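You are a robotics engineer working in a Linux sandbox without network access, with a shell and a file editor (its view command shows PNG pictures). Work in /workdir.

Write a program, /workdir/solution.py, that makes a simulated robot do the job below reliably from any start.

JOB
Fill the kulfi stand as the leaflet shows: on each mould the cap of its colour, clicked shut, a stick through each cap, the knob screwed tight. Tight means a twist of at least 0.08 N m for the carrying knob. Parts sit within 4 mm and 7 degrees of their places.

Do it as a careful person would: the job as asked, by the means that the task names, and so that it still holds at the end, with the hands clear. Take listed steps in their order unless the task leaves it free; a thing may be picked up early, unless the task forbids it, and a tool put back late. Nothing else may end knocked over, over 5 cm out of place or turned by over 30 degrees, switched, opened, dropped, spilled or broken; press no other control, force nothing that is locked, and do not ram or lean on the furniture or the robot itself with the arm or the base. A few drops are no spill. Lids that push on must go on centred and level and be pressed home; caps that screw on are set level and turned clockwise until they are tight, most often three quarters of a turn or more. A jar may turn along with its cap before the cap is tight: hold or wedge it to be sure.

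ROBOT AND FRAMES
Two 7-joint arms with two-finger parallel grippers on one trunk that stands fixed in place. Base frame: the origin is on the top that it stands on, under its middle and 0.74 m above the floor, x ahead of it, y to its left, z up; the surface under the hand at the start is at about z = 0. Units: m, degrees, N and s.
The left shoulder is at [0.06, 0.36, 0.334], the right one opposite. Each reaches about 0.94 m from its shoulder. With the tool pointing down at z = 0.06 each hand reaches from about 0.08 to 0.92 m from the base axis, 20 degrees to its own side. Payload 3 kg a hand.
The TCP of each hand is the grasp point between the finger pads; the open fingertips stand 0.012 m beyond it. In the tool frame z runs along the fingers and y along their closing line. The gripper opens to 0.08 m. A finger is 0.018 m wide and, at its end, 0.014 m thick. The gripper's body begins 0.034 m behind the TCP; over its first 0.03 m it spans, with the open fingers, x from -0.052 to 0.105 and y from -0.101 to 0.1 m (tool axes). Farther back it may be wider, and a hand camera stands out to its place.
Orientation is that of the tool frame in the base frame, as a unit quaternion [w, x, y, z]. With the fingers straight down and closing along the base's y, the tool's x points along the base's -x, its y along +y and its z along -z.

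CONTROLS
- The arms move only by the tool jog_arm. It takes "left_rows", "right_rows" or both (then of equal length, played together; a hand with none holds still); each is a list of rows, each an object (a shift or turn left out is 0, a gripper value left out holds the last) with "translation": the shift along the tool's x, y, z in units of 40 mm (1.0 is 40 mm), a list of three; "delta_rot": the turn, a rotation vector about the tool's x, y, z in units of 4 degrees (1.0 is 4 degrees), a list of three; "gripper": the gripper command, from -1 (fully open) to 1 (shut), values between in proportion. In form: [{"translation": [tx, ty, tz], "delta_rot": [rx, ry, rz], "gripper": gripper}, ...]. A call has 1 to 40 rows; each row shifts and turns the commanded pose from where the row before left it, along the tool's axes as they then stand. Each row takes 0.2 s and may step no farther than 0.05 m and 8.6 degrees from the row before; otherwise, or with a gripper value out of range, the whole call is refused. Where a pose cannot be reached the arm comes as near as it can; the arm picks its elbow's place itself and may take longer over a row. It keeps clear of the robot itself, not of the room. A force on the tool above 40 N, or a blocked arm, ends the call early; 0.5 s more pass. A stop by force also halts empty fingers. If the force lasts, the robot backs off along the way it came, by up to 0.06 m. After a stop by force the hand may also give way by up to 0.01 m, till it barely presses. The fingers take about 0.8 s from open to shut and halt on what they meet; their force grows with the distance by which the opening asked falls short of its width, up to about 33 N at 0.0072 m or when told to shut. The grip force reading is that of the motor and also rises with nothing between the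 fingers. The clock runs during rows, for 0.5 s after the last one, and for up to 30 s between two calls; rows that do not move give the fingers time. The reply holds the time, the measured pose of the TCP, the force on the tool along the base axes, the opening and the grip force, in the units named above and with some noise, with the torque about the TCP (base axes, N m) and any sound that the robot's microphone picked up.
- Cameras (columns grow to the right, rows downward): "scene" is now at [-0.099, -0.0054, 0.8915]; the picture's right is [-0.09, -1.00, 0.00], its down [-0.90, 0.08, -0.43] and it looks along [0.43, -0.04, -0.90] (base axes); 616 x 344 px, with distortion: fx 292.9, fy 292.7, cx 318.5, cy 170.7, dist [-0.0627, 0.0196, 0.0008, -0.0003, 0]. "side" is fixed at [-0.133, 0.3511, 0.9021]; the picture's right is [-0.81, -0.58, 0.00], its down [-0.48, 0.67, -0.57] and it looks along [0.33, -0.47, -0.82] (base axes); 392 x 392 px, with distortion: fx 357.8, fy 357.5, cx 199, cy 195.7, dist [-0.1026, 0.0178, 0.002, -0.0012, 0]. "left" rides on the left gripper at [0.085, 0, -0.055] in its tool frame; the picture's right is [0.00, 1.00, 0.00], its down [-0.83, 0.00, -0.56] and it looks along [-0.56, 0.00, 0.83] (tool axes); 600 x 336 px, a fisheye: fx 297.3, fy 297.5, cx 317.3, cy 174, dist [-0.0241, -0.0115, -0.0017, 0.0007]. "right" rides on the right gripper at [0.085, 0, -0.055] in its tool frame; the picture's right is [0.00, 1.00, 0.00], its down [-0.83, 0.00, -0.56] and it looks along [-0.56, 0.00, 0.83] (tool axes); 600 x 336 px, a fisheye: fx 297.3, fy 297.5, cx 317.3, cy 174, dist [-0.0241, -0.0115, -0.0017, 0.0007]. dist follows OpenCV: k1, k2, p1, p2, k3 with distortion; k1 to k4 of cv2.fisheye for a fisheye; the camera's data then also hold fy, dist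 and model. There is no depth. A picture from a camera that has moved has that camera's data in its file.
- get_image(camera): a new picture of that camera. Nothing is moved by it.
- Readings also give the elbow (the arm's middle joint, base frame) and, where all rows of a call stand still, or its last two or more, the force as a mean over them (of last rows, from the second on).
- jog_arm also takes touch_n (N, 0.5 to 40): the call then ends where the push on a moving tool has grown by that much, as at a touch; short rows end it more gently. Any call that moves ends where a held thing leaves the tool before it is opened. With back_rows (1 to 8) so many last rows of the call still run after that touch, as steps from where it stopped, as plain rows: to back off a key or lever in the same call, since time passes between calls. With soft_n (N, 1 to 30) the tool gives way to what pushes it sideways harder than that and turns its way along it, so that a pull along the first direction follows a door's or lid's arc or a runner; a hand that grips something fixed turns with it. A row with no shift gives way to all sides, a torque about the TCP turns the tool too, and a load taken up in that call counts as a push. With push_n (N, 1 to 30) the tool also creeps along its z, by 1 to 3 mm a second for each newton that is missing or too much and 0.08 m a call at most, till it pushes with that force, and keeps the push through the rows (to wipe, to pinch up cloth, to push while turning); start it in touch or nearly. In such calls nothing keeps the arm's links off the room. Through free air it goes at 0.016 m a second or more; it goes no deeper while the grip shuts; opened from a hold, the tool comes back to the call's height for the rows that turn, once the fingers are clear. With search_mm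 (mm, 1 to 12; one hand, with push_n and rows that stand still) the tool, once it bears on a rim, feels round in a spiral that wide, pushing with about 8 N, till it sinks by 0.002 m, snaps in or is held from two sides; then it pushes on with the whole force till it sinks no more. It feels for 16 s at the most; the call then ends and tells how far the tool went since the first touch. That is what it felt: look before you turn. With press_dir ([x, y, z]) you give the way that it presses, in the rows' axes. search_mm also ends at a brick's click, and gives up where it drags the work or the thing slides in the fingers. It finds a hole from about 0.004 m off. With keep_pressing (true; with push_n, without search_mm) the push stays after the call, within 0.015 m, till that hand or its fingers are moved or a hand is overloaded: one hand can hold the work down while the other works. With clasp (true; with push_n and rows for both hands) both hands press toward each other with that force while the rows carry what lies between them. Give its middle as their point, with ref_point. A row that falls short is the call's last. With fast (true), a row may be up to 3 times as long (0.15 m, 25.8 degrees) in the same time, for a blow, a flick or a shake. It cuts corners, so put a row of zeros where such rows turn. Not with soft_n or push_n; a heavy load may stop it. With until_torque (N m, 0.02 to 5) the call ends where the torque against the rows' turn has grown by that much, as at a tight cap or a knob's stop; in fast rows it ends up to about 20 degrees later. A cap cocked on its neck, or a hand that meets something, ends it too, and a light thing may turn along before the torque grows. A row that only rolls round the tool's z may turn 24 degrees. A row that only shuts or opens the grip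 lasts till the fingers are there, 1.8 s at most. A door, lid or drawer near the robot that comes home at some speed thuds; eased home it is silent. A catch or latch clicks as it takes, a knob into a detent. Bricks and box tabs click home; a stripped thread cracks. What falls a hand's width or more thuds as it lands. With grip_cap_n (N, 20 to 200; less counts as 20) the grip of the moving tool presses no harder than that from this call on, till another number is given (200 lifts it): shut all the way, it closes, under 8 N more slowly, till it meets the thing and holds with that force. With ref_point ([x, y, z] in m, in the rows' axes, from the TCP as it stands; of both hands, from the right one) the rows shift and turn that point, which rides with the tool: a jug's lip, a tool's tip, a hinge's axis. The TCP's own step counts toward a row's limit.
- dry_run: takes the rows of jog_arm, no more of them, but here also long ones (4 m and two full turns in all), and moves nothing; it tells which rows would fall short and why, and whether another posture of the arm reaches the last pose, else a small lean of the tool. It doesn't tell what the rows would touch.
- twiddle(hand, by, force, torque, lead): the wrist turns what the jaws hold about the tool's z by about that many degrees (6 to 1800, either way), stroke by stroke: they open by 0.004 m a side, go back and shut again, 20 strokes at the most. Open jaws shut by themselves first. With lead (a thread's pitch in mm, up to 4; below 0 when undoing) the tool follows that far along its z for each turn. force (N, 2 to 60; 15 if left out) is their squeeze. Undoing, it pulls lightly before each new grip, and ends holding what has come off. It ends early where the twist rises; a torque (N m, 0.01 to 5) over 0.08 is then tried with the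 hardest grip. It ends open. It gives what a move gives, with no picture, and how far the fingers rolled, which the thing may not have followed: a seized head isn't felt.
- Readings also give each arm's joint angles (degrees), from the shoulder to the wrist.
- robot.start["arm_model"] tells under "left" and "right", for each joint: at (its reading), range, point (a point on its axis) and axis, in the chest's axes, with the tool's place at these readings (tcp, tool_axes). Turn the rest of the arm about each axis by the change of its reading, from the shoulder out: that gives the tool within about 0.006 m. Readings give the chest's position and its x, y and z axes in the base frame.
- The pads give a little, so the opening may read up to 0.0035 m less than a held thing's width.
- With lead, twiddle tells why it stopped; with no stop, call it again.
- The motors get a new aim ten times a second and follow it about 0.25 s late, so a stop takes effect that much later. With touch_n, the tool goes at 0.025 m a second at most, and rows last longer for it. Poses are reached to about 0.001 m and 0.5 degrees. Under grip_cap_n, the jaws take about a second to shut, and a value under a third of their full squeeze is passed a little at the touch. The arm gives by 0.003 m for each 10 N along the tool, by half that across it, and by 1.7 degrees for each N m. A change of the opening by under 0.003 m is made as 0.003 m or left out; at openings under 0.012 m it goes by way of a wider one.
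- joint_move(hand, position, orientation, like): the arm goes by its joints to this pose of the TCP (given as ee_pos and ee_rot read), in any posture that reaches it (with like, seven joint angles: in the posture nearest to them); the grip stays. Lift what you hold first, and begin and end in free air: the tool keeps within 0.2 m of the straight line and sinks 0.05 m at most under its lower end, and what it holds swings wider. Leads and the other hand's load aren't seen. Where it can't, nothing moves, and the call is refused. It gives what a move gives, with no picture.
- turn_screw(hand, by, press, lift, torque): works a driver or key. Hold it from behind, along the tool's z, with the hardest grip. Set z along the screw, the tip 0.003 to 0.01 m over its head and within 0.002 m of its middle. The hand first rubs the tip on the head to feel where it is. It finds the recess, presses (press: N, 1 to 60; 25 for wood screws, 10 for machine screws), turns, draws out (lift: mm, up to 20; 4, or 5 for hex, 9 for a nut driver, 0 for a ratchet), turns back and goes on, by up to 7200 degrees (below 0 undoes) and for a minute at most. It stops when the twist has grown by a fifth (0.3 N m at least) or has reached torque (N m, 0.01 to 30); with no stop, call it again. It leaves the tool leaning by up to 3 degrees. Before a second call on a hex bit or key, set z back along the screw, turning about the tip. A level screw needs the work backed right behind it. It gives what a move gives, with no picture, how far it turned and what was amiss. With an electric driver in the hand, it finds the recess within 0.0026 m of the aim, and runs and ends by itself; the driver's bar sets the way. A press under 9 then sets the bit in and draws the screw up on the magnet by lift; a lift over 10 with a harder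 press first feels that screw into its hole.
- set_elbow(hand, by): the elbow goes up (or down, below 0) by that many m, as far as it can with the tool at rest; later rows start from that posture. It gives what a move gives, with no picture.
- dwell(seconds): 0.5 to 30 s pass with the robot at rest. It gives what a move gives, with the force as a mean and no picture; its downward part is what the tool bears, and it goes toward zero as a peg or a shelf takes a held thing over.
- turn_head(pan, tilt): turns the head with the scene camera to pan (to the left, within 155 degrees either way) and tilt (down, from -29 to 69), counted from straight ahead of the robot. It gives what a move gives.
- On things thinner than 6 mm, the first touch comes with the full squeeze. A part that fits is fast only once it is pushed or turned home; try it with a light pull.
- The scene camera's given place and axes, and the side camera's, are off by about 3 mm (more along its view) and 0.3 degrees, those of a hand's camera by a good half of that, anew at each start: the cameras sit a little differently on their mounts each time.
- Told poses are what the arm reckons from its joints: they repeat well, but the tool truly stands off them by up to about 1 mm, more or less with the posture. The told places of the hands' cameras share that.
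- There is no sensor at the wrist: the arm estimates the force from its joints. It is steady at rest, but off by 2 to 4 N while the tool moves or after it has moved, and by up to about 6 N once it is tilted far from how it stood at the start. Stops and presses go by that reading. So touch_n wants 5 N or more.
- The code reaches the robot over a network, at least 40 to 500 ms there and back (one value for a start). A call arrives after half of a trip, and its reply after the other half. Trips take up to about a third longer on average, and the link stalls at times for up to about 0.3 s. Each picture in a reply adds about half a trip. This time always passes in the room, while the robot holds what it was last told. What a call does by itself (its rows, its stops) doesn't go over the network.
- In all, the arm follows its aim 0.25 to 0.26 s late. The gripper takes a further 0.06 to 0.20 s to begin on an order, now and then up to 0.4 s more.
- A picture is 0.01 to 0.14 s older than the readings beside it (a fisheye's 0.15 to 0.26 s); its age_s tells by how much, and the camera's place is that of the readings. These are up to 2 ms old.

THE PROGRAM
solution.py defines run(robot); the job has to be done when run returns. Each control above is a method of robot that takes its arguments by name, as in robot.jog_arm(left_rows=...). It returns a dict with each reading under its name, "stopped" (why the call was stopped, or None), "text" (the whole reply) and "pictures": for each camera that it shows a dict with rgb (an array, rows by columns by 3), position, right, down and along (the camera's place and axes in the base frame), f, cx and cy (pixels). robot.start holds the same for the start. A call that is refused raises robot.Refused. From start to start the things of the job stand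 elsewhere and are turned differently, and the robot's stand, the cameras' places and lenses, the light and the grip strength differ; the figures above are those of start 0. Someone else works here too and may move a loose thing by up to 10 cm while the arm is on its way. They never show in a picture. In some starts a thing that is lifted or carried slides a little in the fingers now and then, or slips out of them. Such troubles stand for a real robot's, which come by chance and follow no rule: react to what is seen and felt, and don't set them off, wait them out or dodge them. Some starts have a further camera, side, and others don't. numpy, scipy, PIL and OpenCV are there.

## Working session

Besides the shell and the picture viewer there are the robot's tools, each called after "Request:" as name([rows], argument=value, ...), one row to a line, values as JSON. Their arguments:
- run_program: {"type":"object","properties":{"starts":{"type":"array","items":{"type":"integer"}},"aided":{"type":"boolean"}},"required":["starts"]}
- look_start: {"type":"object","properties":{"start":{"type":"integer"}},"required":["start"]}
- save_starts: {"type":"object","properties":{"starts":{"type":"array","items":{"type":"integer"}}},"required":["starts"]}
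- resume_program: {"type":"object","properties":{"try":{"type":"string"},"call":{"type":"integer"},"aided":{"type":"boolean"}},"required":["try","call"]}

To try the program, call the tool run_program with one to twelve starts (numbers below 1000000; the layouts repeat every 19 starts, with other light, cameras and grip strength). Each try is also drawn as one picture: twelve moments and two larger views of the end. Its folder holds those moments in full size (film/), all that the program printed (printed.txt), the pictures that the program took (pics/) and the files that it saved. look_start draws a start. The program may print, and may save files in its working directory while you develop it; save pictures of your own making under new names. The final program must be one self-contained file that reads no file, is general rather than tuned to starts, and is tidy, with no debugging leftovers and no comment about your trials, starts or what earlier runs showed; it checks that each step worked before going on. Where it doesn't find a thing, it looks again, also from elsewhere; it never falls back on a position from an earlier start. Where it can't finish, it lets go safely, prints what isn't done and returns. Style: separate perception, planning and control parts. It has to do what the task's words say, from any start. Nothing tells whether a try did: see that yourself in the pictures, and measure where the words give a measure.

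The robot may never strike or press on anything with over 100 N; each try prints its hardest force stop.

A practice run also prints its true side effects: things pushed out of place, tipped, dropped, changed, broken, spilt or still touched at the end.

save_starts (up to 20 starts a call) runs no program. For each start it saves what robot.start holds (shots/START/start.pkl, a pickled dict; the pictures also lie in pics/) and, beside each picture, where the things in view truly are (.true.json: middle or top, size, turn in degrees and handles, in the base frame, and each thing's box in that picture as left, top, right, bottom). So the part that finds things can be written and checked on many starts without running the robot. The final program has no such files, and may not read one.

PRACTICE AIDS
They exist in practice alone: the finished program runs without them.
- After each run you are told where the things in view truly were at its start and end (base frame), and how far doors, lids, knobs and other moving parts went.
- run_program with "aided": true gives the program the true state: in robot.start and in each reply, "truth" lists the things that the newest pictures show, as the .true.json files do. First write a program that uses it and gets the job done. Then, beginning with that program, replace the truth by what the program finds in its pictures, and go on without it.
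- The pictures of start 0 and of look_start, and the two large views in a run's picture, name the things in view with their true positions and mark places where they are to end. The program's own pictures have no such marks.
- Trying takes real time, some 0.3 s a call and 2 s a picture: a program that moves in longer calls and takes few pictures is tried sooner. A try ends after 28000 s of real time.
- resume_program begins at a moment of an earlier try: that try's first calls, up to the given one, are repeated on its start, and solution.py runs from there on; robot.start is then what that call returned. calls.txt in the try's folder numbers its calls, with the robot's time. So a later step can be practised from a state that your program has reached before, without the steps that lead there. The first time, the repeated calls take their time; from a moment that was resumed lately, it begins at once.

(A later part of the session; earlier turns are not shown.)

Request:
run_program(starts=[212,213,214,215,216,217,218,219,220,221,222,223])

```text
start 212: the program ran to its end; ended at 1018 s after 521 calls; force stops 0; side effects: none; picture: runs/053_start212/film.png
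truly, at the start (base frame, m): kulfi stand middle [0.401, -0.057, 0.074], turned -78.0 degrees; mango mould middle [0.288, 0.137, 0.048], turned -87.0 degrees; bamboo stick middle [0.459, -0.258, 0.074], turned -88.0 degrees; pista mould middle [0.419, 0.304, 0.048], turned -87.0 degrees; bamboo stick middle [0.461, -0.308, 0.074], turned -88.0 degrees; rose mould middle [0.359, 0.211, 0.048], turned -87.0 degrees; bamboo stick middle [0.462, -0.358, 0.074], turned -88.0 degrees; malai mould middle [0.425, 0.135, 0.048], turned -46.0 degrees; bamboo stick middle [0.464, -0.408, 0.074], turned -88.0 degrees; jamun mould middle [0.289, 0.252, 0.048], turned -43.0 degrees; bamboo stick middle [0.465, -0.458, 0.074], turned -88.0 degrees; yellow mould cap middle [0.362, -0.341, 0.016], turned -88.0 degrees; green mould cap middle [0.272, -0.349, 0.016], turned -88.0 degrees; pink mould cap middle [0.364, -0.256, 0.016], turned -88.0 degrees; white mould cap middle [0.274, -0.264, 0.016], turned -88.0 degrees; purple mould cap middle [0.279, -0.434, 0.016], turned -88.0 degrees
truly, at the end (base frame, m): kulfi stand middle [0.401, -0.057, 0.074], turned -78.0 degrees; mango mould middle [0.338, -0.071, 0.056], turned -89.0 degrees; bamboo stick middle [0.338, -0.07, 0.086], turned -33.0 degrees; pista mould middle [0.394, -0.122, 0.056], turned -93.0 degrees; bamboo stick middle [0.459, -0.083, 0.086], turned -66.0 degrees; rose mould middle [0.459, -0.083, 0.056], turned -81.0 degrees; bamboo stick middle [0.369, -0.002, 0.086], turned -84.0 degrees; malai mould middle [0.445, -0.01, 0.056], turned -43.0 degrees; bamboo stick middle [0.395, -0.122, 0.086], turned -82.0 degrees; jamun mould middle [0.369, -0.002, 0.056], turned -101.0 degrees; bamboo stick middle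 [0.445, -0.009, 0.086], turned 3.0 degrees; yellow mould cap middle [0.338, -0.071, 0.102], turned -112.0 degrees; green mould cap middle [0.394, -0.122, 0.102], turned -150.0 degrees; pink mould cap middle [0.459, -0.083, 0.102], turned -53.0 degrees; white mould cap middle [0.445, -0.01, 0.102], turned -91.0 degrees; purple mould cap middle [0.369, -0.002, 0.102], turned -23.0 degrees

start 213: the program ran to its end; ended at 1130 s after 596 calls; force stops 0; side effects: none; picture: runs/053_start213/film.png
truly, at the start (base frame, m): kulfi stand middle [0.422, 0.033, 0.074], turned -87.0 degrees; mango mould middle [0.287, 0.214, 0.048], turned -91.0 degrees; bamboo stick middle [0.454, -0.173, 0.074], turned -88.0 degrees; pista mould middle [0.43, 0.371, 0.048], turned -91.0 degrees; bamboo stick middle [0.456, -0.223, 0.074], turned -88.0 degrees; rose mould middle [0.363, 0.283, 0.048], turned -91.0 degrees; bamboo stick middle [0.458, -0.273, 0.074], turned -88.0 degrees; malai mould middle [0.471, 0.219, 0.048], turned -145.0 degrees; bamboo stick middle [0.46, -0.323, 0.074], turned -88.0 degrees; jamun mould middle [0.241, 0.395, 0.048], turned 15.0 degrees; bamboo stick middle [0.462, -0.373, 0.074], turned -88.0 degrees; yellow mould cap middle [0.357, -0.257, 0.016], turned -88.0 degrees; green mould cap middle [0.268, -0.266, 0.016], turned -88.0 degrees; pink mould cap middle [0.359, -0.172, 0.016], turned -88.0 degrees; white mould cap middle [0.269, -0.181, 0.016], turned -88.0 degrees; purple mould cap middle [0.276, -0.351, 0.016], turned -88.0 degrees
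truly, at the end (base frame, m): kulfi stand middle [0.422, 0.032, 0.074], turned -87.0 degrees; mango mould middle [0.358, 0.028, 0.056], turned -122.0 degrees; bamboo stick middle [0.358, 0.029, 0.086], turned -38.0 degrees; pista mould middle [0.405, -0.03, 0.056], turned -107.0 degrees; bamboo stick middle [0.476, -0.003, 0.086], turned -74.0 degrees; rose mould middle [0.476, -0.003, 0.056], turned -94.0 degrees; bamboo stick middle [0.4, 0.091, 0.086], turned -80.0 degrees; malai mould middle [0.473, 0.073, 0.056], turned -141.0 degrees; bamboo stick middle [0.472, 0.073, 0.086], turned -3.0 degrees; jamun mould middle [0.399, 0.091, 0.056], turned 133.0 degrees; bamboo stick middle [0.405, -0.031, 0.086], turned -90.0 degrees; yellow mould cap middle [0.358, 0.028, 0.102], turned -44.0 degrees; green mould cap middle [0.405, -0.03, 0.102], turned -145.0 degrees; pink mould cap middle [0.476, -0.003, 0.102], turned -61.0 degrees; white mould cap middle [0.473, 0.073, 0.102], turned -108.0 degrees; purple mould cap middle [0.399, 0.091, 0.103], turned -89.0 degrees
purple cap: the purple cap is not where it was; looking again
green stick: the stick is not to be seen on the stand; looking again

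start 214: the program ran to its end; ended at 976 s after 531 calls; force stops 0; side effects: none; picture: runs/053_start214/film.png
truly, at the start (base frame, m): kulfi stand middle [0.423, 0.021, 0.074], turned 101.0 degrees; mango mould middle [0.299, 0.209, 0.048], turned -87.0 degrees; bamboo stick middle [0.436, -0.197, 0.074], turned -90.0 degrees; pista mould middle [0.432, 0.375, 0.048], turned -87.0 degrees; bamboo stick middle [0.436, -0.247, 0.074], turned -90.0 degrees; rose mould middle [0.371, 0.282, 0.048], turned -87.0 degrees; bamboo stick middle [0.436, -0.297, 0.074], turned -90.0 degrees; malai mould middle [0.476, 0.178, 0.048], turned -129.0 degrees; bamboo stick middle [0.436, -0.347, 0.074], turned -90.0 degrees; jamun mould middle [0.259, 0.427, 0.048], turned -124.0 degrees; bamboo stick middle [0.436, -0.397, 0.074], turned -90.0 degrees; yellow mould cap middle [0.336, -0.276, 0.016], turned -90.0 degrees; green mould cap middle [0.246, -0.281, 0.016], turned -90.0 degrees; pink mould cap middle [0.342, -0.191, 0.016], turned -90.0 degrees; white mould cap middle [0.252, -0.196, 0.016], turned -90.0 degrees; purple mould cap middle [0.251, -0.366, 0.016], turned -90.0 degrees
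truly, at the end (base frame, m): kulfi stand middle [0.423, 0.02, 0.074], turned 101.0 degrees; mango mould middle [0.365, 0.047, 0.056], turned -97.0 degrees; bamboo stick middle [0.365, 0.047, 0.086], turned -69.0 degrees; pista mould middle [0.379, -0.027, 0.056], turned -87.0 degrees; bamboo stick middle [0.486, 0.033, 0.086], turned -34.0 degrees; rose mould middle [0.454, -0.036, 0.056], turned -57.0 degrees; bamboo stick middle [0.431, 0.084, 0.086], turned -67.0 degrees; malai mould middle [0.486, 0.033, 0.056], turned -154.0 degrees; bamboo stick middle [0.453, -0.036, 0.086], turned -92.0 degrees; jamun mould middle [0.431, 0.083, 0.056], turned 6.0 degrees; bamboo stick middle [0.38, -0.027, 0.086], turned -89.0 degrees; yellow mould cap middle [0.365, 0.047, 0.102], turned -70.0 degrees; green mould cap middle [0.379, -0.027, 0.102], turned 156.0 degrees; pink mould cap middle [0.454, -0.036, 0.102], turned -91.0 degrees; white mould cap middle [0.486, 0.033, 0.102], turned -134.0 degrees; purple mould cap middle [0.431, 0.083, 0.102], turned -42.0 degrees

start 215: the program ran to its end; ended at 1182 s after 568 calls; force stops 0; side effects: none; picture: runs/053_start215/film.png
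truly, at the start (base frame, m): kulfi stand middle [0.387, 0.016, 0.074], turned 117.0 degrees; mango mould middle [0.303, 0.215, 0.048], turned -90.0 degrees; bamboo stick middle [0.417, -0.196, 0.074], turned -79.0 degrees; pista mould middle [0.443, 0.375, 0.048], turned -90.0 degrees; bamboo stick middle [0.426, -0.245, 0.074], turned -79.0 degrees; rose mould middle [0.378, 0.285, 0.048], turned -90.0 degrees; bamboo stick middle [0.435, -0.294, 0.074], turned -79.0 degrees; malai mould middle [0.403, 0.185, 0.048], turned 91.0 degrees; bamboo stick middle [0.444, -0.343, 0.074], turned -79.0 degrees; jamun mould middle [0.243, 0.376, 0.048], turned -34.0 degrees; bamboo stick middle [0.453, -0.393, 0.074], turned -79.0 degrees; yellow mould cap middle [0.333, -0.293, 0.016], turned -79.0 degrees; green mould cap middle [0.245, -0.315, 0.016], turned -79.0 degrees; pink mould cap middle [0.322, -0.209, 0.016], turned -79.0 degrees; white mould cap middle [0.235, -0.23, 0.016], turned -79.0 degrees; purple mould cap middle [0.266, -0.397, 0.016], turned -79.0 degrees
truly, at the end (base frame, m): kulfi stand middle [0.387, 0.015, 0.074], turned 117.0 degrees; mango mould middle [0.325, 0.025, 0.056], turned -100.0 degrees; bamboo stick middle [0.325, 0.025, 0.086], turned -46.0 degrees; pista mould middle [0.358, -0.042, 0.056], turned -86.0 degrees; bamboo stick middle [0.378, 0.078, 0.086], turned -81.0 degrees; rose mould middle [0.432, -0.031, 0.056], turned -85.0 degrees; bamboo stick middle [0.445, 0.044, 0.086], turned -18.0 degrees; malai mould middle [0.445, 0.044, 0.056], turned 82.0 degrees; bamboo stick middle [0.433, -0.03, 0.086], turned -82.0 degrees; jamun mould middle [0.378, 0.079, 0.056], turned 65.0 degrees; bamboo stick middle [0.358, -0.042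, 0.086], turned -73.0 degrees; yellow mould cap middle [0.325, 0.025, 0.102], turned -59.0 degrees; green mould cap middle [0.358, -0.042, 0.102], turned -159.0 degrees; pink mould cap middle [0.432, -0.031, 0.102], turned -69.0 degrees; white mould cap middle [0.445, 0.044, 0.102], turned -117.0 degrees; purple mould cap middle [0.378, 0.079, 0.102], turned -32.0 degrees
pink cap: the pink cap is not where it was; looking again

start 216: the program ran to its end; ended at 1180 s after 535 calls; force stops 13, the hardest at 163 N; side effects: none; picture: runs/053_start216/film.png
truly, at the start (base frame, m): kulfi stand middle [0.341, 0.105, 0.074], turned -25.0 degrees; mango mould middle [0.28, 0.324, 0.048], turned -92.0 degrees; bamboo stick middle [0.436, -0.098, 0.074], turned -91.0 degrees; pista mould middle [0.427, 0.478, 0.048], turned -92.0 degrees; bamboo stick middle [0.435, -0.148, 0.074], turned -91.0 degrees; rose mould middle [0.358, 0.391, 0.048], turned -92.0 degrees; bamboo stick middle [0.434, -0.198, 0.074], turned -91.0 degrees; malai mould middle [0.469, 0.291, 0.048], turned -45.0 degrees; bamboo stick middle [0.432, -0.248, 0.074], turned -91.0 degrees; jamun mould middle [0.324, 0.457, 0.048], turned 138.0 degrees; bamboo stick middle [0.431, -0.298, 0.074], turned -91.0 degrees; yellow mould cap middle [0.334, -0.176, 0.016], turned -91.0 degrees; green mould cap middle [0.244, -0.178, 0.016], turned -91.0 degrees; pink mould cap middle [0.341, -0.091, 0.016], turned -91.0 degrees; white mould cap middle [0.251, -0.093, 0.016], turned -91.0 degrees; purple mould cap middle [0.247, -0.263, 0.016], turned -91.0 degrees
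truly, at the end (base frame, m): kulfi stand middle [0.341, 0.105, 0.074], turned -25.0 degrees; mango mould middle [0.277, 0.113, 0.056], turned -135.0 degrees; bamboo stick middle [0.278, 0.112, 0.086], turned -52.0 degrees; pista mould middle [0.314, 0.047, 0.056], turned -99.0 degrees; bamboo stick middle [0.398, 0.136, 0.086], turned -106.0 degrees; rose mould middle [0.388, 0.062, 0.056], turned -120.0 degrees; bamboo stick middle [0.328, 0.168, 0.086], turned -93.0 degrees; malai mould middle [0.397, 0.137, 0.056], turned -46.0 degrees; bamboo stick middle [0.388, 0.061, 0.086], turned -88.0 degrees; jamun mould middle [0.328, 0.167, 0.056], turned -163.0 degrees; bamboo stick middle [0.315, 0.046, 0.086], turned 8.0 degrees; yellow mould cap middle [0.277, 0.113, 0.102], turned -54.0 degrees; green mould cap middle [0.314, 0.047, 0.102], turned 131.0 degrees; pink mould cap middle [0.388, 0.062, 0.102], turned -69.0 degrees; white mould cap middle [0.397, 0.137, 0.102], turned -116.0 degrees; purple mould cap middle [0.328, 0.167, 0.102], turned -20.0 degrees
purple mould: the left arm was stopped on its way; looking again
purple mould: the left arm was stopped on its way; looking again
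purple mould: the left arm was stopped on its way; looking again
purple mould: the left arm was stopped on its way; looking again
purple mould: the left arm was stopped on its way; looking again
purple mould: the left arm was stopped on its way; looking again
Stopped: the left arm was stopped on its way

start 217: the program ran to its end; ended at 1026 s after 527 calls; force stops 0; side effects: none; picture: runs/053_start217/film.png
truly, at the start (base frame, m): kulfi stand middle [0.405, -0.061, 0.074], turned -94.0 degrees; mango mould middle [0.303, 0.165, 0.048], turned -90.0 degrees; bamboo stick middle [0.443, -0.25, 0.074], turned -86.0 degrees; pista mould middle [0.443, 0.325, 0.048], turned -90.0 degrees; bamboo stick middle [0.446, -0.3, 0.074], turned -86.0 degrees; rose mould middle [0.378, 0.235, 0.048], turned -90.0 degrees; bamboo stick middle [0.45, -0.35, 0.074], turned -86.0 degrees; malai mould middle [0.46, 0.137, 0.048], turned 14.0 degrees; bamboo stick middle [0.453, -0.399, 0.074], turned -86.0 degrees; jamun mould middle [0.179, 0.206, 0.044], turned -78.0 degrees; bamboo stick middle [0.457, -0.449, 0.074], turned -86.0 degrees; yellow mould cap middle [0.348, -0.337, 0.016], turned -86.0 degrees; green mould cap middle [0.259, -0.348, 0.016], turned -86.0 degrees; pink mould cap middle [0.348, -0.251, 0.016], turned -86.0 degrees; white mould cap middle [0.258, -0.263, 0.016], turned -86.0 degrees; purple mould cap middle [0.27, -0.432, 0.016], turned -86.0 degrees
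truly, at the end (base frame, m): kulfi stand middle [0.405, -0.061, 0.074], turned -94.0 degrees; mango mould middle [0.341, -0.056, 0.056], turned -94.0 degrees; bamboo stick middle [0.341, -0.057, 0.086], turned -49.0 degrees; pista mould middle [0.38, -0.121, 0.056], turned -83.0 degrees; bamboo stick middle [0.38, -0.121, 0.086], turned -91.0 degrees; rose mould middle [0.454, -0.102, 0.056], turned -67.0 degrees; bamboo stick middle [0.39, 0.001, 0.086], turned -85.0 degrees; malai mould middle [0.459, -0.028, 0.056], turned 11.0 degrees; bamboo stick middle [0.459, -0.028, 0.086], turned -13.0 degrees; jamun mould middle [0.39, 0.002, 0.056], turned 41.0 degrees; bamboo stick middle [0.454, -0.102, 0.086], turned -85.0 degrees; yellow mould cap middle [0.341, -0.056, 0.102], turned -56.0 degrees; green mould cap middle [0.38, -0.121, 0.102], turned -156.0 degrees; pink mould cap middle [0.454, -0.102, 0.102], turned -64.0 degrees; white mould cap middle [0.459, -0.028, 0.102], turned -5.0 degrees; purple mould cap middle [0.39, 0.002, 0.102], turned -37.0 degrees

start 218: the program ran to its end; ended at 979 s after 529 calls; force stops 0; side effects: none; picture: runs/053_start218/film.png
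truly, at the start (base frame, m): kulfi stand middle [0.421, 0.008, 0.074], turned -83.0 degrees; mango mould middle [0.296, 0.194, 0.048], turned -87.0 degrees; bamboo stick middle [0.414, -0.182, 0.074], turned -83.0 degrees; pista mould middle [0.427, 0.361, 0.048], turned -87.0 degrees; bamboo stick middle [0.419, -0.232, 0.074], turned -83.0 degrees; rose mould middle [0.367, 0.268, 0.048], turned -87.0 degrees; bamboo stick middle [0.425, -0.282, 0.074], turned -83.0 degrees; malai mould middle [0.461, 0.167, 0.048], turned 63.0 degrees; bamboo stick middle [0.431, -0.331, 0.074], turned -83.0 degrees; jamun mould middle [0.241, 0.344, 0.048], turned 160.0 degrees; bamboo stick middle [0.437, -0.381, 0.074], turned -83.0 degrees; yellow mould cap middle [0.324, -0.273, 0.016], turned -83.0 degrees; green mould cap middle [0.235, -0.289, 0.016], turned -83.0 degrees; pink mould cap middle [0.319, -0.188, 0.016], turned -83.0 degrees; white mould cap middle [0.23, -0.204, 0.016], turned -83.0 degrees; purple mould cap middle [0.249, -0.372, 0.016], turned -83.0 degrees
truly, at the end (base frame, m): kulfi stand middle [0.421, 0.008, 0.074], turned -83.0 degrees; mango mould middle [0.357, -0.002, 0.056], turned -114.0 degrees; bamboo stick middle [0.358, -0.001, 0.086], turned -35.0 degrees; pista mould middle [0.409, -0.056, 0.056], turned -108.0 degrees; bamboo stick middle [0.41, -0.056, 0.086], turned -90.0 degrees; rose mould middle [0.478, -0.023, 0.056], turned -116.0 degrees; bamboo stick middle [0.393, 0.066, 0.086], turned -71.0 degrees; malai mould middle [0.468, 0.052, 0.056], turned 71.0 degrees; bamboo stick middle [0.478, -0.023, 0.086], turned -71.0 degrees; jamun mould middle [0.394, 0.066, 0.056], turned -115.0 degrees; bamboo stick middle [0.468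, 0.051, 0.086], turned -2.0 degrees; yellow mould cap middle [0.357, -0.002, 0.102], turned -37.0 degrees; green mould cap middle [0.409, -0.056, 0.102], turned -169.0 degrees; pink mould cap middle [0.478, -0.023, 0.102], turned -52.0 degrees; white mould cap middle [0.468, 0.052, 0.102], turned -94.0 degrees; purple mould cap middle [0.394, 0.066, 0.102], turned 63.0 degrees

start 219: the program ran to its end; ended at 1157 s after 577 calls; force stops 26, the hardest at 160 N; side effects: none; picture: runs/053_start219/film.png
truly, at the start (base frame, m): kulfi stand middle [0.34, 0.108, 0.074], turned -16.0 degrees; mango mould middle [0.253, 0.315, 0.048], turned -90.0 degrees; bamboo stick middle [0.405, -0.086, 0.074], turned -89.0 degrees; pista mould middle [0.393, 0.475, 0.048], turned -90.0 degrees; bamboo stick middle [0.406, -0.136, 0.074], turned -89.0 degrees; rose mould middle [0.328, 0.385, 0.048], turned -90.0 degrees; bamboo stick middle [0.407, -0.186, 0.074], turned -89.0 degrees; malai mould middle [0.451, 0.319, 0.048], turned -77.0 degrees; bamboo stick middle [0.408, -0.236, 0.074], turned -89.0 degrees; jamun mould middle [0.271, 0.413, 0.048], turned 95.0 degrees; bamboo stick middle [0.409, -0.286, 0.074], turned -89.0 degrees; yellow mould cap middle [0.306, -0.168, 0.016], turned -89.0 degrees; green mould cap middle [0.217, -0.175, 0.016], turned -89.0 degrees; pink mould cap middle [0.31, -0.083, 0.016], turned -89.0 degrees; white mould cap middle [0.22, -0.09, 0.016], turned -89.0 degrees; purple mould cap middle [0.223, -0.26, 0.016], turned -89.0 degrees
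truly, at the end (base frame, m): kulfi stand middle [0.34, 0.108, 0.074], turned -16.0 degrees; mango mould middle [0.276, 0.105, 0.056], turned 62.0 degrees; bamboo stick middle [0.276, 0.105, 0.086], turned -43.0 degrees; pista mould middle [0.322, 0.045, 0.056], turned 14.0 degrees; bamboo stick middle [0.391, 0.146, 0.086], turned -97.0 degrees; rose mould middle [0.393, 0.073, 0.056], turned 55.0 degrees; bamboo stick middle [0.317, 0.167, 0.086], turned -85.0 degrees; malai mould middle [0.391, 0.147, 0.056], turned 131.0 degrees; bamboo stick middle [0.322, 0.046, 0.086], turned -89.0 degrees; jamun mould middle [0.318, 0.168, 0.056], turned -125.0 degrees; bamboo stick middle [0.393, 0.073, 0.086], turned -79.0 degrees; yellow mould cap middle [0.276, 0.105, 0.102], turned 43.0 degrees; green mould cap middle [0.322, 0.045, 0.102], turned 131.0 degrees; pink mould cap middle [0.393, 0.073, 0.102], turned -63.0 degrees; white mould cap middle [0.391, 0.147, 0.102], turned 4.0 degrees; purple mould cap middle [0.318, 0.168, 0.102], turned -19.0 degrees
green mould: the left arm was stopped on its way; looking again
yellow cap: the right arm was stopped on its way; looking again
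yellow cap: the right arm was stopped on its way; looking again
yellow cap: the right arm was stopped on its way; looking again
green cap: the right arm was stopped on its way; looking again
green cap: the right arm was stopped on its way; looking again
green cap: the right arm was stopped on its way; looking again
pink cap: the right arm was stopped on its way; looking again
pink cap: the right arm was stopped on its way; looking again
white cap: the right arm was stopped on its way; looking again
white cap: the right arm was stopped on its way; looking again
white cap: the right arm was stopped on its way; looking again
purple cap: the left arm was stopped on its way; looking again
yellow cap: the left arm was stopped on its way; looking again
Stopped: the left arm was stopped on its way

start 220: the program ran to its end; ended at 1253 s after 582 calls; force stops 0; side effects: none; picture: runs/053_start220/film.png
truly, at the start (base frame, m): kulfi stand middle [0.392, 0.026, 0.074], turned 103.0 degrees; mango mould middle [0.303, 0.215, 0.048], turned -90.0 degrees; bamboo stick middle [0.427, -0.18, 0.074], turned -87.0 degrees; pista mould middle [0.443, 0.375, 0.048], turned -90.0 degrees; bamboo stick middle [0.429, -0.23, 0.074], turned -87.0 degrees; rose mould middle [0.378, 0.285, 0.048], turned -90.0 degrees; bamboo stick middle [0.432, -0.28, 0.074], turned -87.0 degrees; malai mould middle [0.447, 0.222, 0.048], turned 71.0 degrees; bamboo stick middle [0.435, -0.33, 0.074], turned -87.0 degrees; jamun mould middle [0.246, 0.353, 0.048], turned -174.0 degrees; bamboo stick middle [0.438, -0.38, 0.074], turned -87.0 degrees; yellow mould cap middle [0.331, -0.266, 0.016], turned -87.0 degrees; green mould cap middle [0.242, -0.276, 0.016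], turned -87.0 degrees; pink mould cap middle [0.332, -0.18, 0.016], turned -87.0 degrees; white mould cap middle [0.242, -0.19, 0.016], turned -87.0 degrees; purple mould cap middle [0.251, -0.36, 0.016], turned -87.0 degrees
truly, at the end (base frame, m): kulfi stand middle [0.392, 0.026, 0.074], turned 103.0 degrees; mango mould middle [0.333, 0.051, 0.056], turned -99.0 degrees; bamboo stick middle [0.333, 0.051, 0.086], turned -63.0 degrees; pista mould middle [0.35, -0.023, 0.056], turned -87.0 degrees; bamboo stick middle [0.455, 0.039, 0.086], turned -28.0 degrees; rose mould middle [0.425, -0.03, 0.056], turned -90.0 degrees; bamboo stick middle [0.399, 0.09, 0.086], turned -65.0 degrees; malai mould middle [0.455, 0.04, 0.056], turned 69.0 degrees; bamboo stick middle [0.426, -0.029, 0.086], turned -84.0 degrees; jamun mould middle [0.399, 0.09, 0.056], turned -86.0 degrees; bamboo stick middle [0.351, -0.023, 0.086], turned -86.0 degrees; yellow mould cap middle [0.333, 0.051, 0.102], turned -70.0 degrees; green mould cap middle [0.35, -0.023, 0.102], turned 172.0 degrees; pink mould cap middle [0.425, -0.03, 0.102], turned -86.0 degrees; white mould cap middle [0.455, 0.04, 0.102], turned -133.0 degrees; purple mould cap middle [0.398, 0.089, 0.103], turned 21.0 degrees
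yellow mould: the right hand was stopped: stopped in row 4 (right hand): the held thing left the tool; the commanded pose is now the measured one; looking again

start 221: the program ran to its end; ended at 1081 s after 534 calls; force stops 0; side effects: none; picture: runs/053_start221/film.png
truly, at the start (base frame, m): kulfi stand middle [0.34, 0.064, 0.074], turned -70.0 degrees; mango mould middle [0.303, 0.265, 0.048], turned -90.0 degrees; bamboo stick middle [0.423, -0.142, 0.074], turned -91.0 degrees; pista mould middle [0.443, 0.425, 0.048], turned -90.0 degrees; bamboo stick middle [0.422, -0.192, 0.074], turned -91.0 degrees; rose mould middle [0.378, 0.335, 0.048], turned -90.0 degrees; bamboo stick middle [0.422, -0.242, 0.074], turned -91.0 degrees; malai mould middle [0.463, 0.255, 0.048], turned -90.0 degrees; bamboo stick middle [0.421, -0.292, 0.074], turned -91.0 degrees; jamun mould middle [0.321, 0.473, 0.048], turned -13.0 degrees; bamboo stick middle [0.421, -0.342, 0.074], turned -91.0 degrees; yellow mould cap middle [0.322, -0.221, 0.016], turned -91.0 degrees; green mould cap middle [0.232, -0.225, 0.016], turned -91.0 degrees; pink mould cap middle [0.328, -0.136, 0.016], turned -91.0 degrees; white mould cap middle [0.238, -0.14, 0.016], turned -91.0 degrees; purple mould cap middle [0.236, -0.31, 0.016], turned -91.0 degrees
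truly, at the end (base frame, m): kulfi stand middle [0.34, 0.064, 0.074], turned -70.0 degrees; mango mould middle [0.28, 0.042, 0.056], turned -115.0 degrees; bamboo stick middle [0.28, 0.042, 0.086], turned -26.0 degrees; pista mould middle [0.342, 0.0, 0.056], turned 179.0 degrees; bamboo stick middle [0.377, 0.116, 0.086], turned -73.0 degrees; rose mould middle [0.402, 0.046, 0.056], turned -90.0 degrees; bamboo stick middle [0.301, 0.114, 0.086], turned -86.0 degrees; malai mould middle [0.377, 0.117, 0.056], turned -89.0 degrees; bamboo stick middle [0.402, 0.047, 0.086], turned -61.0 degrees; jamun mould middle [0.301, 0.115, 0.056], turned -168.0 degrees; bamboo stick middle [0.342, 0.0, 0.086], turned -89.0 degrees; yellow mould cap middle [0.28, 0.042, 0.102], turned -31.0 degrees; green mould cap middle [0.342, 0.0, 0.102], turned 146.0 degrees; pink mould cap middle [0.402, 0.046, 0.102], turned -42.0 degrees; white mould cap middle [0.377, 0.117, 0.102], turned -95.0 degrees; purple mould cap middle [0.301, 0.115, 0.102], turned 38.0 degrees

start 222: the program ran to its end; ended at 1007 s after 527 calls; force stops 0; side effects: none; picture: runs/053_start222/film.png
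truly, at the start (base frame, m): kulfi stand middle [0.405, 0.063, 0.074], turned 72.0 degrees; mango mould middle [0.293, 0.273, 0.048], turned -87.0 degrees; bamboo stick middle [0.46, -0.137, 0.074], turned -89.0 degrees; pista mould middle [0.425, 0.44, 0.048], turned -87.0 degrees; bamboo stick middle [0.461, -0.187, 0.074], turned -89.0 degrees; rose mould middle [0.364, 0.347, 0.048], turned -87.0 degrees; bamboo stick middle [0.463, -0.237, 0.074], turned -89.0 degrees; malai mould middle [0.413, 0.265, 0.048], turned -131.0 degrees; bamboo stick middle [0.464, -0.287, 0.074], turned -89.0 degrees; jamun mould middle [0.321, 0.41, 0.048], turned 135.0 degrees; bamboo stick middle [0.465, -0.337, 0.074], turned -89.0 degrees; yellow mould cap middle [0.362, -0.22, 0.016], turned -89.0 degrees; green mould cap middle [0.272, -0.227, 0.016], turned -89.0 degrees; pink mould cap middle [0.365, -0.135, 0.016], turned -89.0 degrees; white mould cap middle [0.275, -0.142, 0.016], turned -89.0 degrees; purple mould cap middle [0.28, -0.312, 0.016], turned -89.0 degrees
truly, at the end (base frame, m): kulfi stand middle [0.405, 0.063, 0.074], turned 72.0 degrees; mango mould middle [0.344, 0.043, 0.056], turned -105.0 degrees; bamboo stick middle [0.344, 0.043, 0.086], turned -26.0 degrees; pista mould middle [0.405, -0.002, 0.056], turned 149.0 degrees; bamboo stick middle [0.443, 0.114, 0.086], turned 10.0 degrees; rose mould middle [0.466, 0.043, 0.056], turned -90.0 degrees; bamboo stick middle [0.368, 0.114, 0.086], turned -87.0 degrees; malai mould middle [0.443, 0.114, 0.056], turned -116.0 degrees; bamboo stick middle [0.465, 0.042, 0.086], turned -62.0 degrees; jamun mould middle [0.368, 0.114, 0.056], turned -25.0 degrees; bamboo stick middle [0.405, -0.001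, 0.086], turned -88.0 degrees; yellow mould cap middle [0.344, 0.043, 0.102], turned -106.0 degrees; green mould cap middle [0.405, -0.002, 0.102], turned 141.0 degrees; pink mould cap middle [0.466, 0.043, 0.102], turned -47.0 degrees; white mould cap middle [0.443, 0.114, 0.102], turned -95.0 degrees; purple mould cap middle [0.368, 0.114, 0.102], turned 7.0 degrees

start 223: the program ran to its end; ended at 1079 s after 526 calls; force stops 0; side effects: none; picture: runs/053_start223/film.png
truly, at the start (base frame, m): kulfi stand middle [0.334, -0.091, 0.074], turned -5.0 degrees; mango mould middle [0.292, 0.123, 0.048], turned -88.0 degrees; bamboo stick middle [0.416, -0.277, 0.074], turned -85.0 degrees; pista mould middle [0.425, 0.288, 0.048], turned -88.0 degrees; bamboo stick middle [0.421, -0.326, 0.074], turned -85.0 degrees; rose mould middle [0.364, 0.195, 0.048], turned -88.0 degrees; bamboo stick middle [0.425, -0.376, 0.074], turned -85.0 degrees; malai mould middle [0.44, 0.085, 0.048], turned -115.0 degrees; bamboo stick middle [0.43, -0.426, 0.074], turned -85.0 degrees; jamun mould middle [0.231, 0.268, 0.048], turned 18.0 degrees; bamboo stick middle [0.435, -0.476, 0.074], turned -85.0 degrees; yellow mould cap middle [0.324, -0.366, 0.016], turned -85.0 degrees; green mould cap middle [0.235, -0.379, 0.016], turned -85.0 degrees; pink mould cap middle [0.321, -0.28, 0.016], turned -85.0 degrees; white mould cap middle [0.232, -0.294, 0.016], turned -85.0 degrees; purple mould cap middle [0.248, -0.463, 0.016], turned -85.0 degrees
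truly, at the end (base frame, m): kulfi stand middle [0.334, -0.091, 0.074], turned -5.0 degrees; mango mould middle [0.271, -0.106, 0.056], turned -92.0 degrees; bamboo stick middle [0.272, -0.106, 0.086], turned -32.0 degrees; pista mould middle [0.328, -0.156, 0.056], turned -94.0 degrees; bamboo stick middle [0.377, -0.044, 0.086], turned 3.0 degrees; rose mould middle [0.393, -0.117, 0.056], turned -101.0 degrees; bamboo stick middle [0.301, -0.036, 0.086], turned -81.0 degrees; malai mould middle [0.376, -0.044, 0.056], turned -112.0 degrees; bamboo stick middle [0.328, -0.155, 0.086], turned -80.0 degrees; jamun mould middle [0.301, -0.036, 0.056], turned -180.0 degrees; bamboo stick middle [0.393, -0.118, 0.086], turned -68.0 degrees; yellow mould cap middle [0.271, -0.106, 0.102], turned -38.0 degrees; green mould cap middle [0.328, -0.156, 0.102], turned 180.0 degrees; pink mould cap middle [0.393, -0.117, 0.102], turned -48.0 degrees; white mould cap middle [0.376, -0.044, 0.102], turned -71.0 degrees; purple mould cap middle [0.301, -0.036, 0.102], turned -20.0 degrees
```

```bash
cd /workdir; ls runs/053_start216 runs/053_start216/film; head -3 runs/053_start216/calls.txt | cut -c1-400; for s in 216 219; do echo "--- $s"; grep -n -i -E 'joint_move.*stop' runs/053_start$s/calls.txt | cut -c1-330 | head -8; done
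```

```text
runs/053_start216:
calls.txt
film
film.png
pics
printed.txt
solution.py

runs/053_start216/film:
00_0s.png
01_39s.png
02_79s.png
03_120s.png
04_178s.png
05_250s.png
06_358s.png
07_495s.png
08_678s.png
09_868s.png
10_1014s.png
11_1180s.png
1 1.3 s jog_arm
2 3.1 s jog_arm
3 4.5 s dwell
--- 216
--- 219
```

View /workdir/runs/053_start216/film.png

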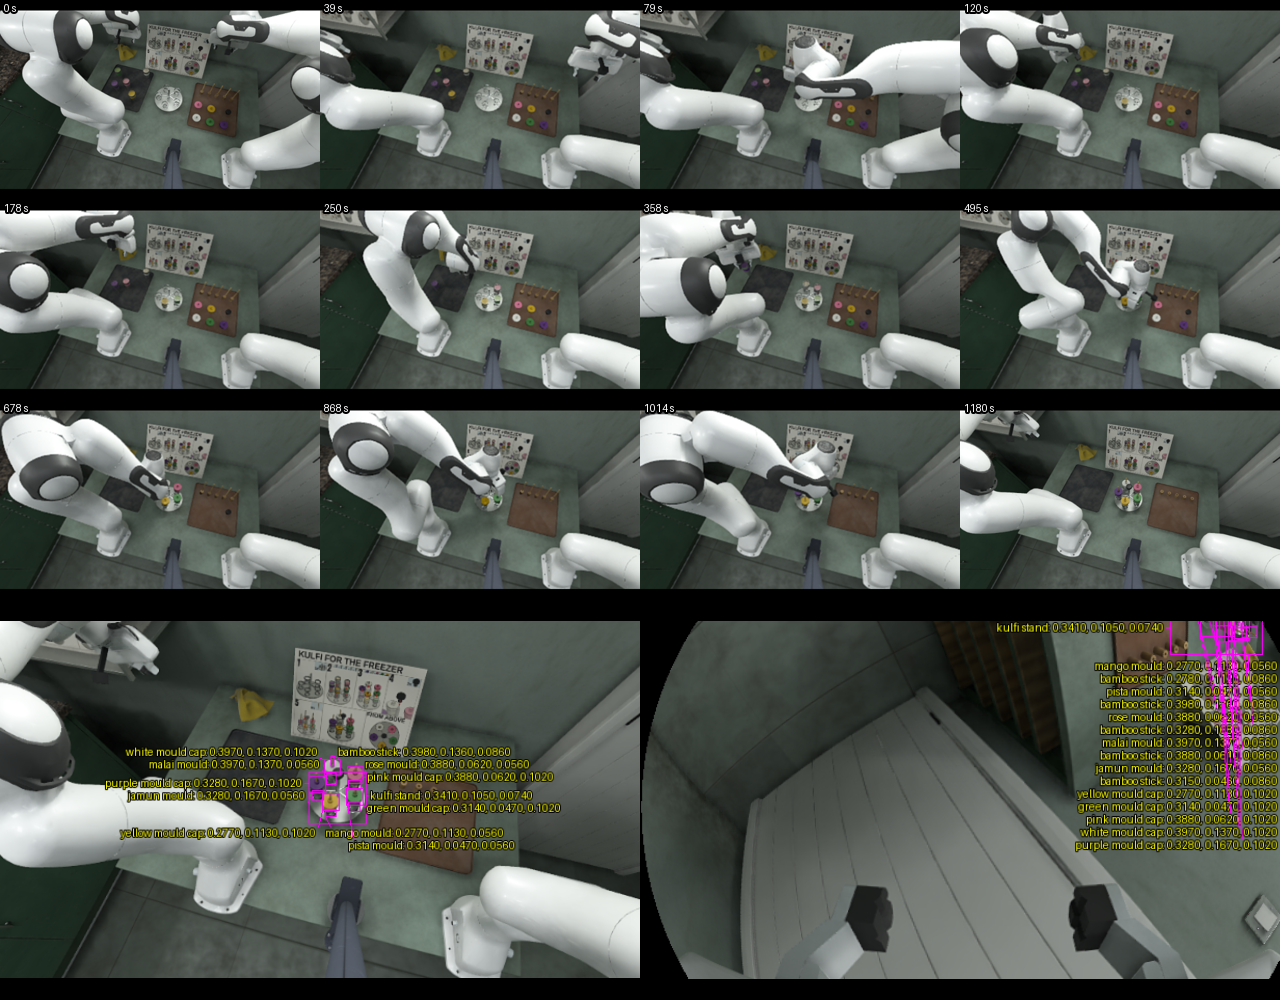

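View /workdir/runs/053_start216/film/11_1180s.png

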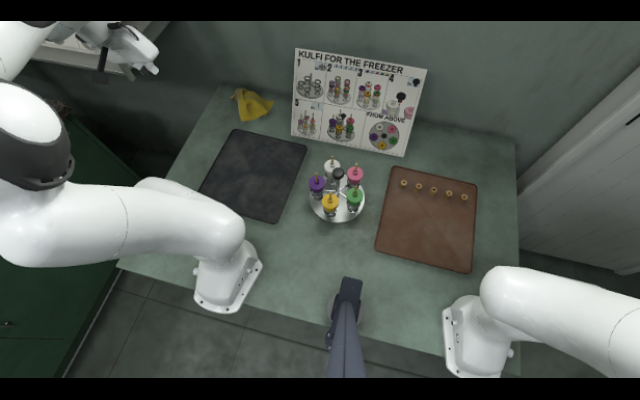

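```bash
cd /workdir && sed -n 335,420p src/d_planning.py; grep -n "def find_leaflet" -A32 src/c_scene.py; python3 - <<'E'
import re
for s in (216,219):
    L=[l.split() for l in open(f'runs/053_start{s}/calls.txt')]
    ab={'jog_arm':'j','dwell':'d','get_image':'I','joint_move':'M','twiddle':'T'}
    print(s,' '.join((f'[{l[0]}@{float(l[1]):.0f}]' if int(l[0])%20==0 else '')+ab.get(l[3],l[3])+('*' if len(l)>4 else '') for l in L[:230]).replace(' ',''))
    print([' '.join(l) for l in L if len(l)>4][:5]); print([' '.join(l) for l in L[-5:]])
E
ls runs/053_start216/pics | head -5; ls runs/053_start216/pics | wc -l
```

```text
def plan_travel(arm, start, goal, space, variant=0):
    """Postures, a short hop apart, that take an arm from start to goal high above the work; None if there are none.

    Each variant gives another way.
    """
    def plain(posture):
        """Two untwisted postures that face the same way: one upright, one drawn in."""
        swing = np.clip(posture[0] + 0.8 * posture[2], -80, 60)
        return [np.r_[max(swing, 0), shoulder, min(swing, 0), elbow, 0, 85, posture[6]]
                for shoulder, elbow in ((-15, 120), (FARTHEST_BACK, 150))]

    def room(postures):
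        hand, links, _ = arm.spheres(postures)
        wrist_out = np.linalg.norm((links[:, 3] - arm.base)[:, :2], axis=1)
        return np.minimum.reduce([hand[..., 2].min(1) - 0.215, space.room_gap(hand).min(1) - 0.03,
                                  wrist_out - 0.075, arm.clearance(postures, space)])

    def free(firsts, lasts):
        """Which straight ways have room; next to an end that is short of room they may be so too."""
        way = np.linspace(firsts, lasts, 25)
        away = np.abs(way[..., None, :6] - ends[:, :6]).max(-1)
        least = (room(ends) - 0.002 + 0.001 * (away - 10).clip(0)).min(-1).clip(None, 0)
        return (room(way.reshape(-1, 7)).reshape(least.shape) > least).all(0)

    def length(firsts, lasts):
        return np.linalg.norm((lasts - firsts) * [1, 1, 1, 1, 0.5, 0.5, 0.2], axis=-1)

    ends, random = np.array([start, goal]), np.random.default_rng(variant)
    if not variant and free(ends[:1], ends[1:])[0]:
        return short_hops(arm, ends)
    stops = random.dirichlet([0.3, 0.3, 0.15, 0.4, 0.15, 0.4], 900) @ np.array([*ends, *plain(start), *plain(goal)])
    stops = np.clip(stops + random.normal(0, 1, (900, 7)) * random.uniform(5, 22, (900, 1)),
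                    arm.limits[:, 0] + 8, arm.limits[:, 1] - 8)
    stops[:, 1] = stops[:, 1].clip(FARTHEST_BACK)
    stops = stops[room(stops) > 0]
    firsts, lasts = (np.flatnonzero(free(end, stops)) for end in ends)
    if not len(firsts) or not len(lasts):
        return None
    pairs = np.vstack([np.tile(np.intersect1d(firsts, lasts), (2, 1)).T,
                       np.c_[random.choice(firsts, 4000), random.choice(lasts, 4000)]])
    first, last = stops[pairs.T]
    cost = length(start, first) + length(first, last) + length(last, goal) + 40 * (pairs[:, 0] != pairs[:, 1])
    for batch in np.array_split(np.argsort(cost), 10):
        found = pairs[batch[free(first[batch], last[batch])]]
        if len(found):
            return short_hops(arm, [start, *stops[list(dict.fromkeys(found[0]))], goal])
    return None


def short_hops(arm, route):
    """Divides a route of postures so that on each hop the tool keeps near a straight line."""
    hops = []
    for first, last in zip(route, route[1:]):
        tcp = arm.frames(np.linspace(first, last, 25))[2]
        bow = distance_to_segment(tcp, tcp[0], tcp[-1] + 1e-6).max()
        sag = min(tcp[0, 2], tcp[-1, 2]) - tcp[:, 2].min()
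        hops += list(np.linspace(first, last, int(np.sqrt(max(bow / 0.12, sag / 0.03))) + 2)[1:])
    return hops


def pose_for(grip, foot, yaw, tilt=0.0):
    """The pose at which a part (grip: where it is in the tool's axes) has its foot at that point.

    With a tilt, it has its foot at that height and its middle over the point.
    """
    upright_at = np.degrees(np.arctan2(grip.axis[0], -grip.axis[2]))
    pose = np.array([0.0, 0.0, 0.0, yaw, upright_at - np.copysign(tilt, upright_at)])
    axes = tool_axes(pose)
    pose[:3] = foot - np.r_[axes[:2] @ (grip.middle if tilt else grip.foot), axes[2] @ grip.foot]
    return pose


def grasp_poses(body, height, yaws, pitch, trays):
    """Poses that take a part at that height along it, if the fingertips can go so low; a tipped hand stays higher."""
    cos, sin = heading(abs(pitch))
    x, y, z = point = body.at(height)
    tips = max(z - FINGERTIP, floor_at(point, trays) + 0.1 * body.shape.radius)
    return np.array([[x, y, tips + FINGERTIP * cos + FINGER_WIDTH / 2 * sin, yaw, pitch] for yaw in yaws])


def in_tool(body, pose):
    """A body in the axes of the tool at the pose, once the jaws have shut on it and drawn it to their middle."""
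    axes, plane = tool_axes(pose), np.array([1.0, 0.0, 1.0])
    axis, height = unit(body.axis @ axes * plane), (pose[:3] - body.foot) @ body.axis
    return Body(body.shape, (body.at(height) - pose[:3]) @ axes * plane - height * axis, axis)
224:def find_leaflet(views):
225-    """The middle of the line on which the leaflet's white stands on the table; None if the views don't show it."""
226-    white, weights = np.zeros((2, *GRID.shape[:2]), np.float32)
227-    for view in views:
228-        pixels, weight = grid_in(view, 0.0)
229-        lightness = view.tints(pixels)[..., 2]
230-        if weight.any():
231-            white += weight * np.clip((lightness - np.percentile(lightness[weight > 0], 70)) / 0.3, 0, 1)
232-            weights += weight
233-    strip = cv2.blur(white / (weights + 0.01), (round(LEAFLET_WIDTH / CELL), 5))
234-    found = peaks((np.roll(strip, -3, 0) - np.roll(strip, 3, 0)) * (GRID[..., 0] > 0.44), 0.3, 0.1, 1)
235-    return found[0][0] if found else None
236-
237-
238-def clear_of(bodies, radius):
239-    """The cells of the grid on which something of this radius has room beside the bodies."""
240-    room = np.ones(GRID.shape[:2], bool)
241-    for x, y, width, _ in (column for body in bodies for column in body.columns()):
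242-        room &= np.hypot(GRID[..., 0] - x, GRID[..., 1] - y) > width + radius
243-    return room
244-
245-
246-def find_parts(views, kind, colours, known):
247-    """The upright parts of a kind and of these colours that the views show, beside the known bodies."""
248-    if not colours:
249-        return []
250-    votes = rim_votes(views, TRAY_FLOOR - 0.001 + kind.rim[0], kind.rim[1])
251-    if kind is STICKS:
252-        votes = np.sqrt(votes * mean_on_grid(views, [rod_image(view) for view in views], np.linspace(0.05, 0.135, 6)))
253-    found = peaks(votes * (GRID[..., 0] < 0.53) * clear_of(known, kind.rim[1] - 0.005), 0.3, 1.5 * kind.rim[1], 20)
254-    parts = [[Part(kind, colour, upright(kind.shape, place, TRAY_FLOOR)) for colour in colours] for place, _ in found]
255-    scores = np.reshape([vote * part.likeness(views, known) for row, (_, vote) in zip(parts, found) for part in row],
256-                        (len(found), len(colours)))
216 jjdIjjdIMMMdIMdIMdI[20@32]MMMdIMdIMdIMjjjdIjdI[40@72]jjjjdIjdIjjjjjjjjdIj[60@111]MMMjjjdIjdIjjjjdIjdI[80@153]jjjjjjjjdIjMjjjdIjdI[100@193]jjjjdIjdIjdIjjjjjjjj[120@230]dIjMjjjdIjdIjjjjdIjd[140@265]IjjjjjjjjdIjMMMMMMMM[160@313]MMMMMMjjjdIjdIjjjjdI[180@369]jdIjjjjjjjdIjMjjjdIj[200@408]dIjjjjdIjdIjjjjjjjjj[220@444]jjdIjMjjjdI
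[]
['530 1173.6 s dwell', '531 1174.0 s get_image', '532 1176.3 s jog_arm', '533 1178.4 s joint_move', '534 1180.1 s joint_move']
219 jjdIjjdIMMMdIMdIMdI[20@28]MMMdIMdIMdIMMjjjdIjd[40@65]IjjjjdIjdIjjjjjjjjdI[60@103]jMMMMMdIMdIMMMjjjdIj[80@138]dIjjjjdIjdIjjjjjjjjd[100@171]IjMMMMMjjjdIjdIjjjjd[120@211]IjdIjjjjjjjjdIjMMjjj[140@246]dIjdIjjjjdIjdIjjjjjj[160@286]jdIjMMjjjdIjdIjjjjdI[180@324]jdIjjjjjjjjjdIjMMMMM[200@372]MMMMMMMMMMMMMjjjdIjd[220@410]IjjjjdIjdIj
[]
['572 1150.8 s dwell', '573 1150.9 s get_image', '574 1153.1 s jog_arm', '575 1155.1 s joint_move', '576 1156.8 s joint_move']
000_left.json
000_left.png
000_right.json
000_right.png
000_scene.json
190
```

```bash
cd /workdir && sed -n '150,168p' runs/053_start216/calls.txt | tr '\n' ';'; echo; sed -n '60,74p' runs/053_start219/calls.txt | tr '\n' ';'; echo; cat dev/vt.py | head -40; cat runs/053_start216/pics/0*_left.json | head -c 900; ls runs/053_start216/pics | grep png | head -14 | tr '\n' ' '
cat > solution.py <<'E'
def run(robot):
    print(robot.start["text"])
    for c in ("scene", "left"):
        robot.get_image(camera=c)
E
```

```text
150 281.3 s get_image;151 289.1 s jog_arm;152 291.9 s joint_move;153 293.6 s joint_move;154 294.8 s joint_move;155 298.0 s joint_move;156 299.2 s joint_move;157 305.0 s joint_move;158 306.4 s joint_move;159 312.1 s joint_move;160 313.3 s joint_move;161 318.1 s joint_move;162 319.4 s joint_move;163 326.6 s joint_move;164 327.9 s joint_move;165 339.1 s joint_move;166 340.7 s jog_arm;167 341.8 s jog_arm;168 342.9 s jog_arm;
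60 103.2 s jog_arm;61 106.0 s joint_move;62 108.8 s joint_move;63 110.7 s joint_move;64 114.1 s joint_move;65 115.8 s joint_move;66 116.9 s dwell;67 117.1 s get_image;68 118.9 s joint_move;69 120.2 s dwell;70 120.3 s get_image;71 122.5 s joint_move;72 124.7 s joint_move;73 128.2 s joint_move;74 129.4 s jog_arm;
import sys,pickle,glob,json,time
import numpy as np
np.set_printoptions(precision=4,suppress=True,linewidth=200)
src=''.join(open(f).read() for f in sorted(glob.glob('/workdir/src/[a-z]_*.py')))
open('/workdir/dev/sol.py','w').write(src)
sys.path.insert(0,'/workdir/dev')
from sol import *
import sol
def tile(ims,out='/workdir/dev/a.png',cols=4):
    H=max(i.shape[0] for i in ims); W=max(i.shape[1] for i in ims)
    ims=[np.pad(i,((0,H-i.shape[0]),(0,W-i.shape[1]),(0,0))) for i in ims]
    while len(ims)%cols: ims.append(ims[0]*0)
    cv2.imwrite(out,np.vstack([np.hstack(ims[j:j+cols]) for j in range(0,len(ims),cols)])[...,::-1])
def draw(v,pts,size=450,label='',full=False,pad=8,gamma=0.75):
    if not isinstance(pts,list): pts=[pts]
    uv=[v.project(p) for p in pts if len(p)]; H,W=v.rgb.shape[:2]
    if full or not uv: lo,hi=np.array([0,0]),np.array([W,H])
    else:
        a=np.vstack(uv); lo=np.clip(a.min(0)-pad,0,[W-8,H-8]).astype(int); hi=np.clip(a.max(0)+pad,lo+8,[W,H]).astype(int)
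    z=size/max(hi-lo); im=(255*(v.rgb[lo[1]:hi[1],lo[0]:hi[0]]/255)**gamma).astype(np.uint8); im=cv2.resize(im,None,fx=z,fy=z,interpolation=cv2.INTER_CUBIC)
    for u,c in zip(uv,[(255,0,0),(0,255,255),(255,0,255),(0,255,0),(255,128,0)]*20):
        for q in (u-lo+0.5)*z-0.5: cv2.circle(im,(int(round(q[0])),int(round(q[1]))),1,c,-1)
    im=np.ascontiguousarray(im[::-1,::-1]); cv2.putText(im,label,(3,14),0,0.45,(255,255,0),1); return im
def logview(p,mount=CAMERA_MOUNT):
    h=p['cam']; return View(p,p['read'][h+'_ee_pos'],p['read'][h+'_gripper_width'],mount)
def startview(S,h,mount=CAMERA_MOUNT): return View(S['pictures'][h],S[h+'_ee_pos'],0.08,mount)
KIND={k.name:k for k in (MOULDS,CAPS,KNOBS,STICKS)}
def logscene(p):
    s=p['scene']; sc=Scene(); sc.stand=Stand(*s['stand']) if s['stand'] else None
    sc.loose=[Part(KIND[k],c,Body(KIND[k].shape,f,a)) for k,c,f,a in s['loose']]; sc.fitted=[(KIND[k],c) for k,c in s['fitted']]
    return sc
def logheld(p,v):
    h=p['scene']['held']
    return [] if not h else [Body(KIND[h[0]].shape,h[2],h[3]).moved((v.tool,v.tcp))]
def plot(curves,label='',lo=-1,hi=1,size=(400,200),marks=()):
    im=np.full((size[1],size[0],3),255,np.uint8); Y=lambda y:(hi-np.clip(y,lo,hi))/(hi-lo)*(size[1]-1)
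    cv2.line(im,(0,int(Y(0))),(size[0],int(Y(0))),(200,200,200)); cv2.rectangle(im,(0,0),(size[0]-1,size[1]-1),(150,150,150))
    for c,col in zip(curves,[(255,0,0),(200,170,0),(0,0,0),(0,0,255),(0,160,0)]):
        cv2.polylines(im,[np.c_[np.linspace(0,size[0]-1,len(c)),Y(c)].astype(np.int32)],False,col)
    for m in marks: x=int(m/len(curves[0])*size[0]); cv2.line(im,(x,0),(x,size[1]),(0,200,0))
{"position": [0.4622, 0.4261, 0.3099], "right": [-0.0, 1.0, -0.0008], "down": [0.8278, 0.0004, 0.561], "along": [0.561, -0.0006, -0.8278], "f": 297.3, "cx": 317.3, "cy": 174.0, "fy": 297.5, "dist": [-0.0241, -0.0115, -0.0017, 0.0007], "model": "fisheye", "age_s": 0.217}{"position": [0.3352, 0.4264, 0.3962], "right": [-0.0, 1.0, -0.0011], "down": [0.8279, 0.0006, 0.5608], "along": [0.5608, -0.0009, -0.8279], "f": 297.3, "cx": 317.3, "cy": 174.0, "fy": 297.5, "dist": [-0.0241, -0.0115, -0.0017, 0.0007], "model": "fisheye", "age_s": 0.219}{"position": [0.3425, 0.0703, 0.4402], "right": [-0.001, 1.0, -0.0007], "down": [0.9961, 0.0009, 0.0887], "along": [0.0887, -0.0006, -0.9961], "f": 297.3, "cx": 317.3, "cy": 174.0, "fy": 297.5, "dist": [-0.0241, -0.0115, -0.0017, 0.0007], "model": "fisheye", "age_s": 0.214}{"position": [0.2423, 0.2098, 0.4406], "right": [-0.0011, 1.0, -0.0006], "down": [0.000_left.png 000_right.png 000_scene.png 000_side.png 004_left.png 009_right.png 016_left.png 019_left.png 023_left.png 031_right.png 035_right.png 038_right.png 046_right.png 050_right.png 
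```

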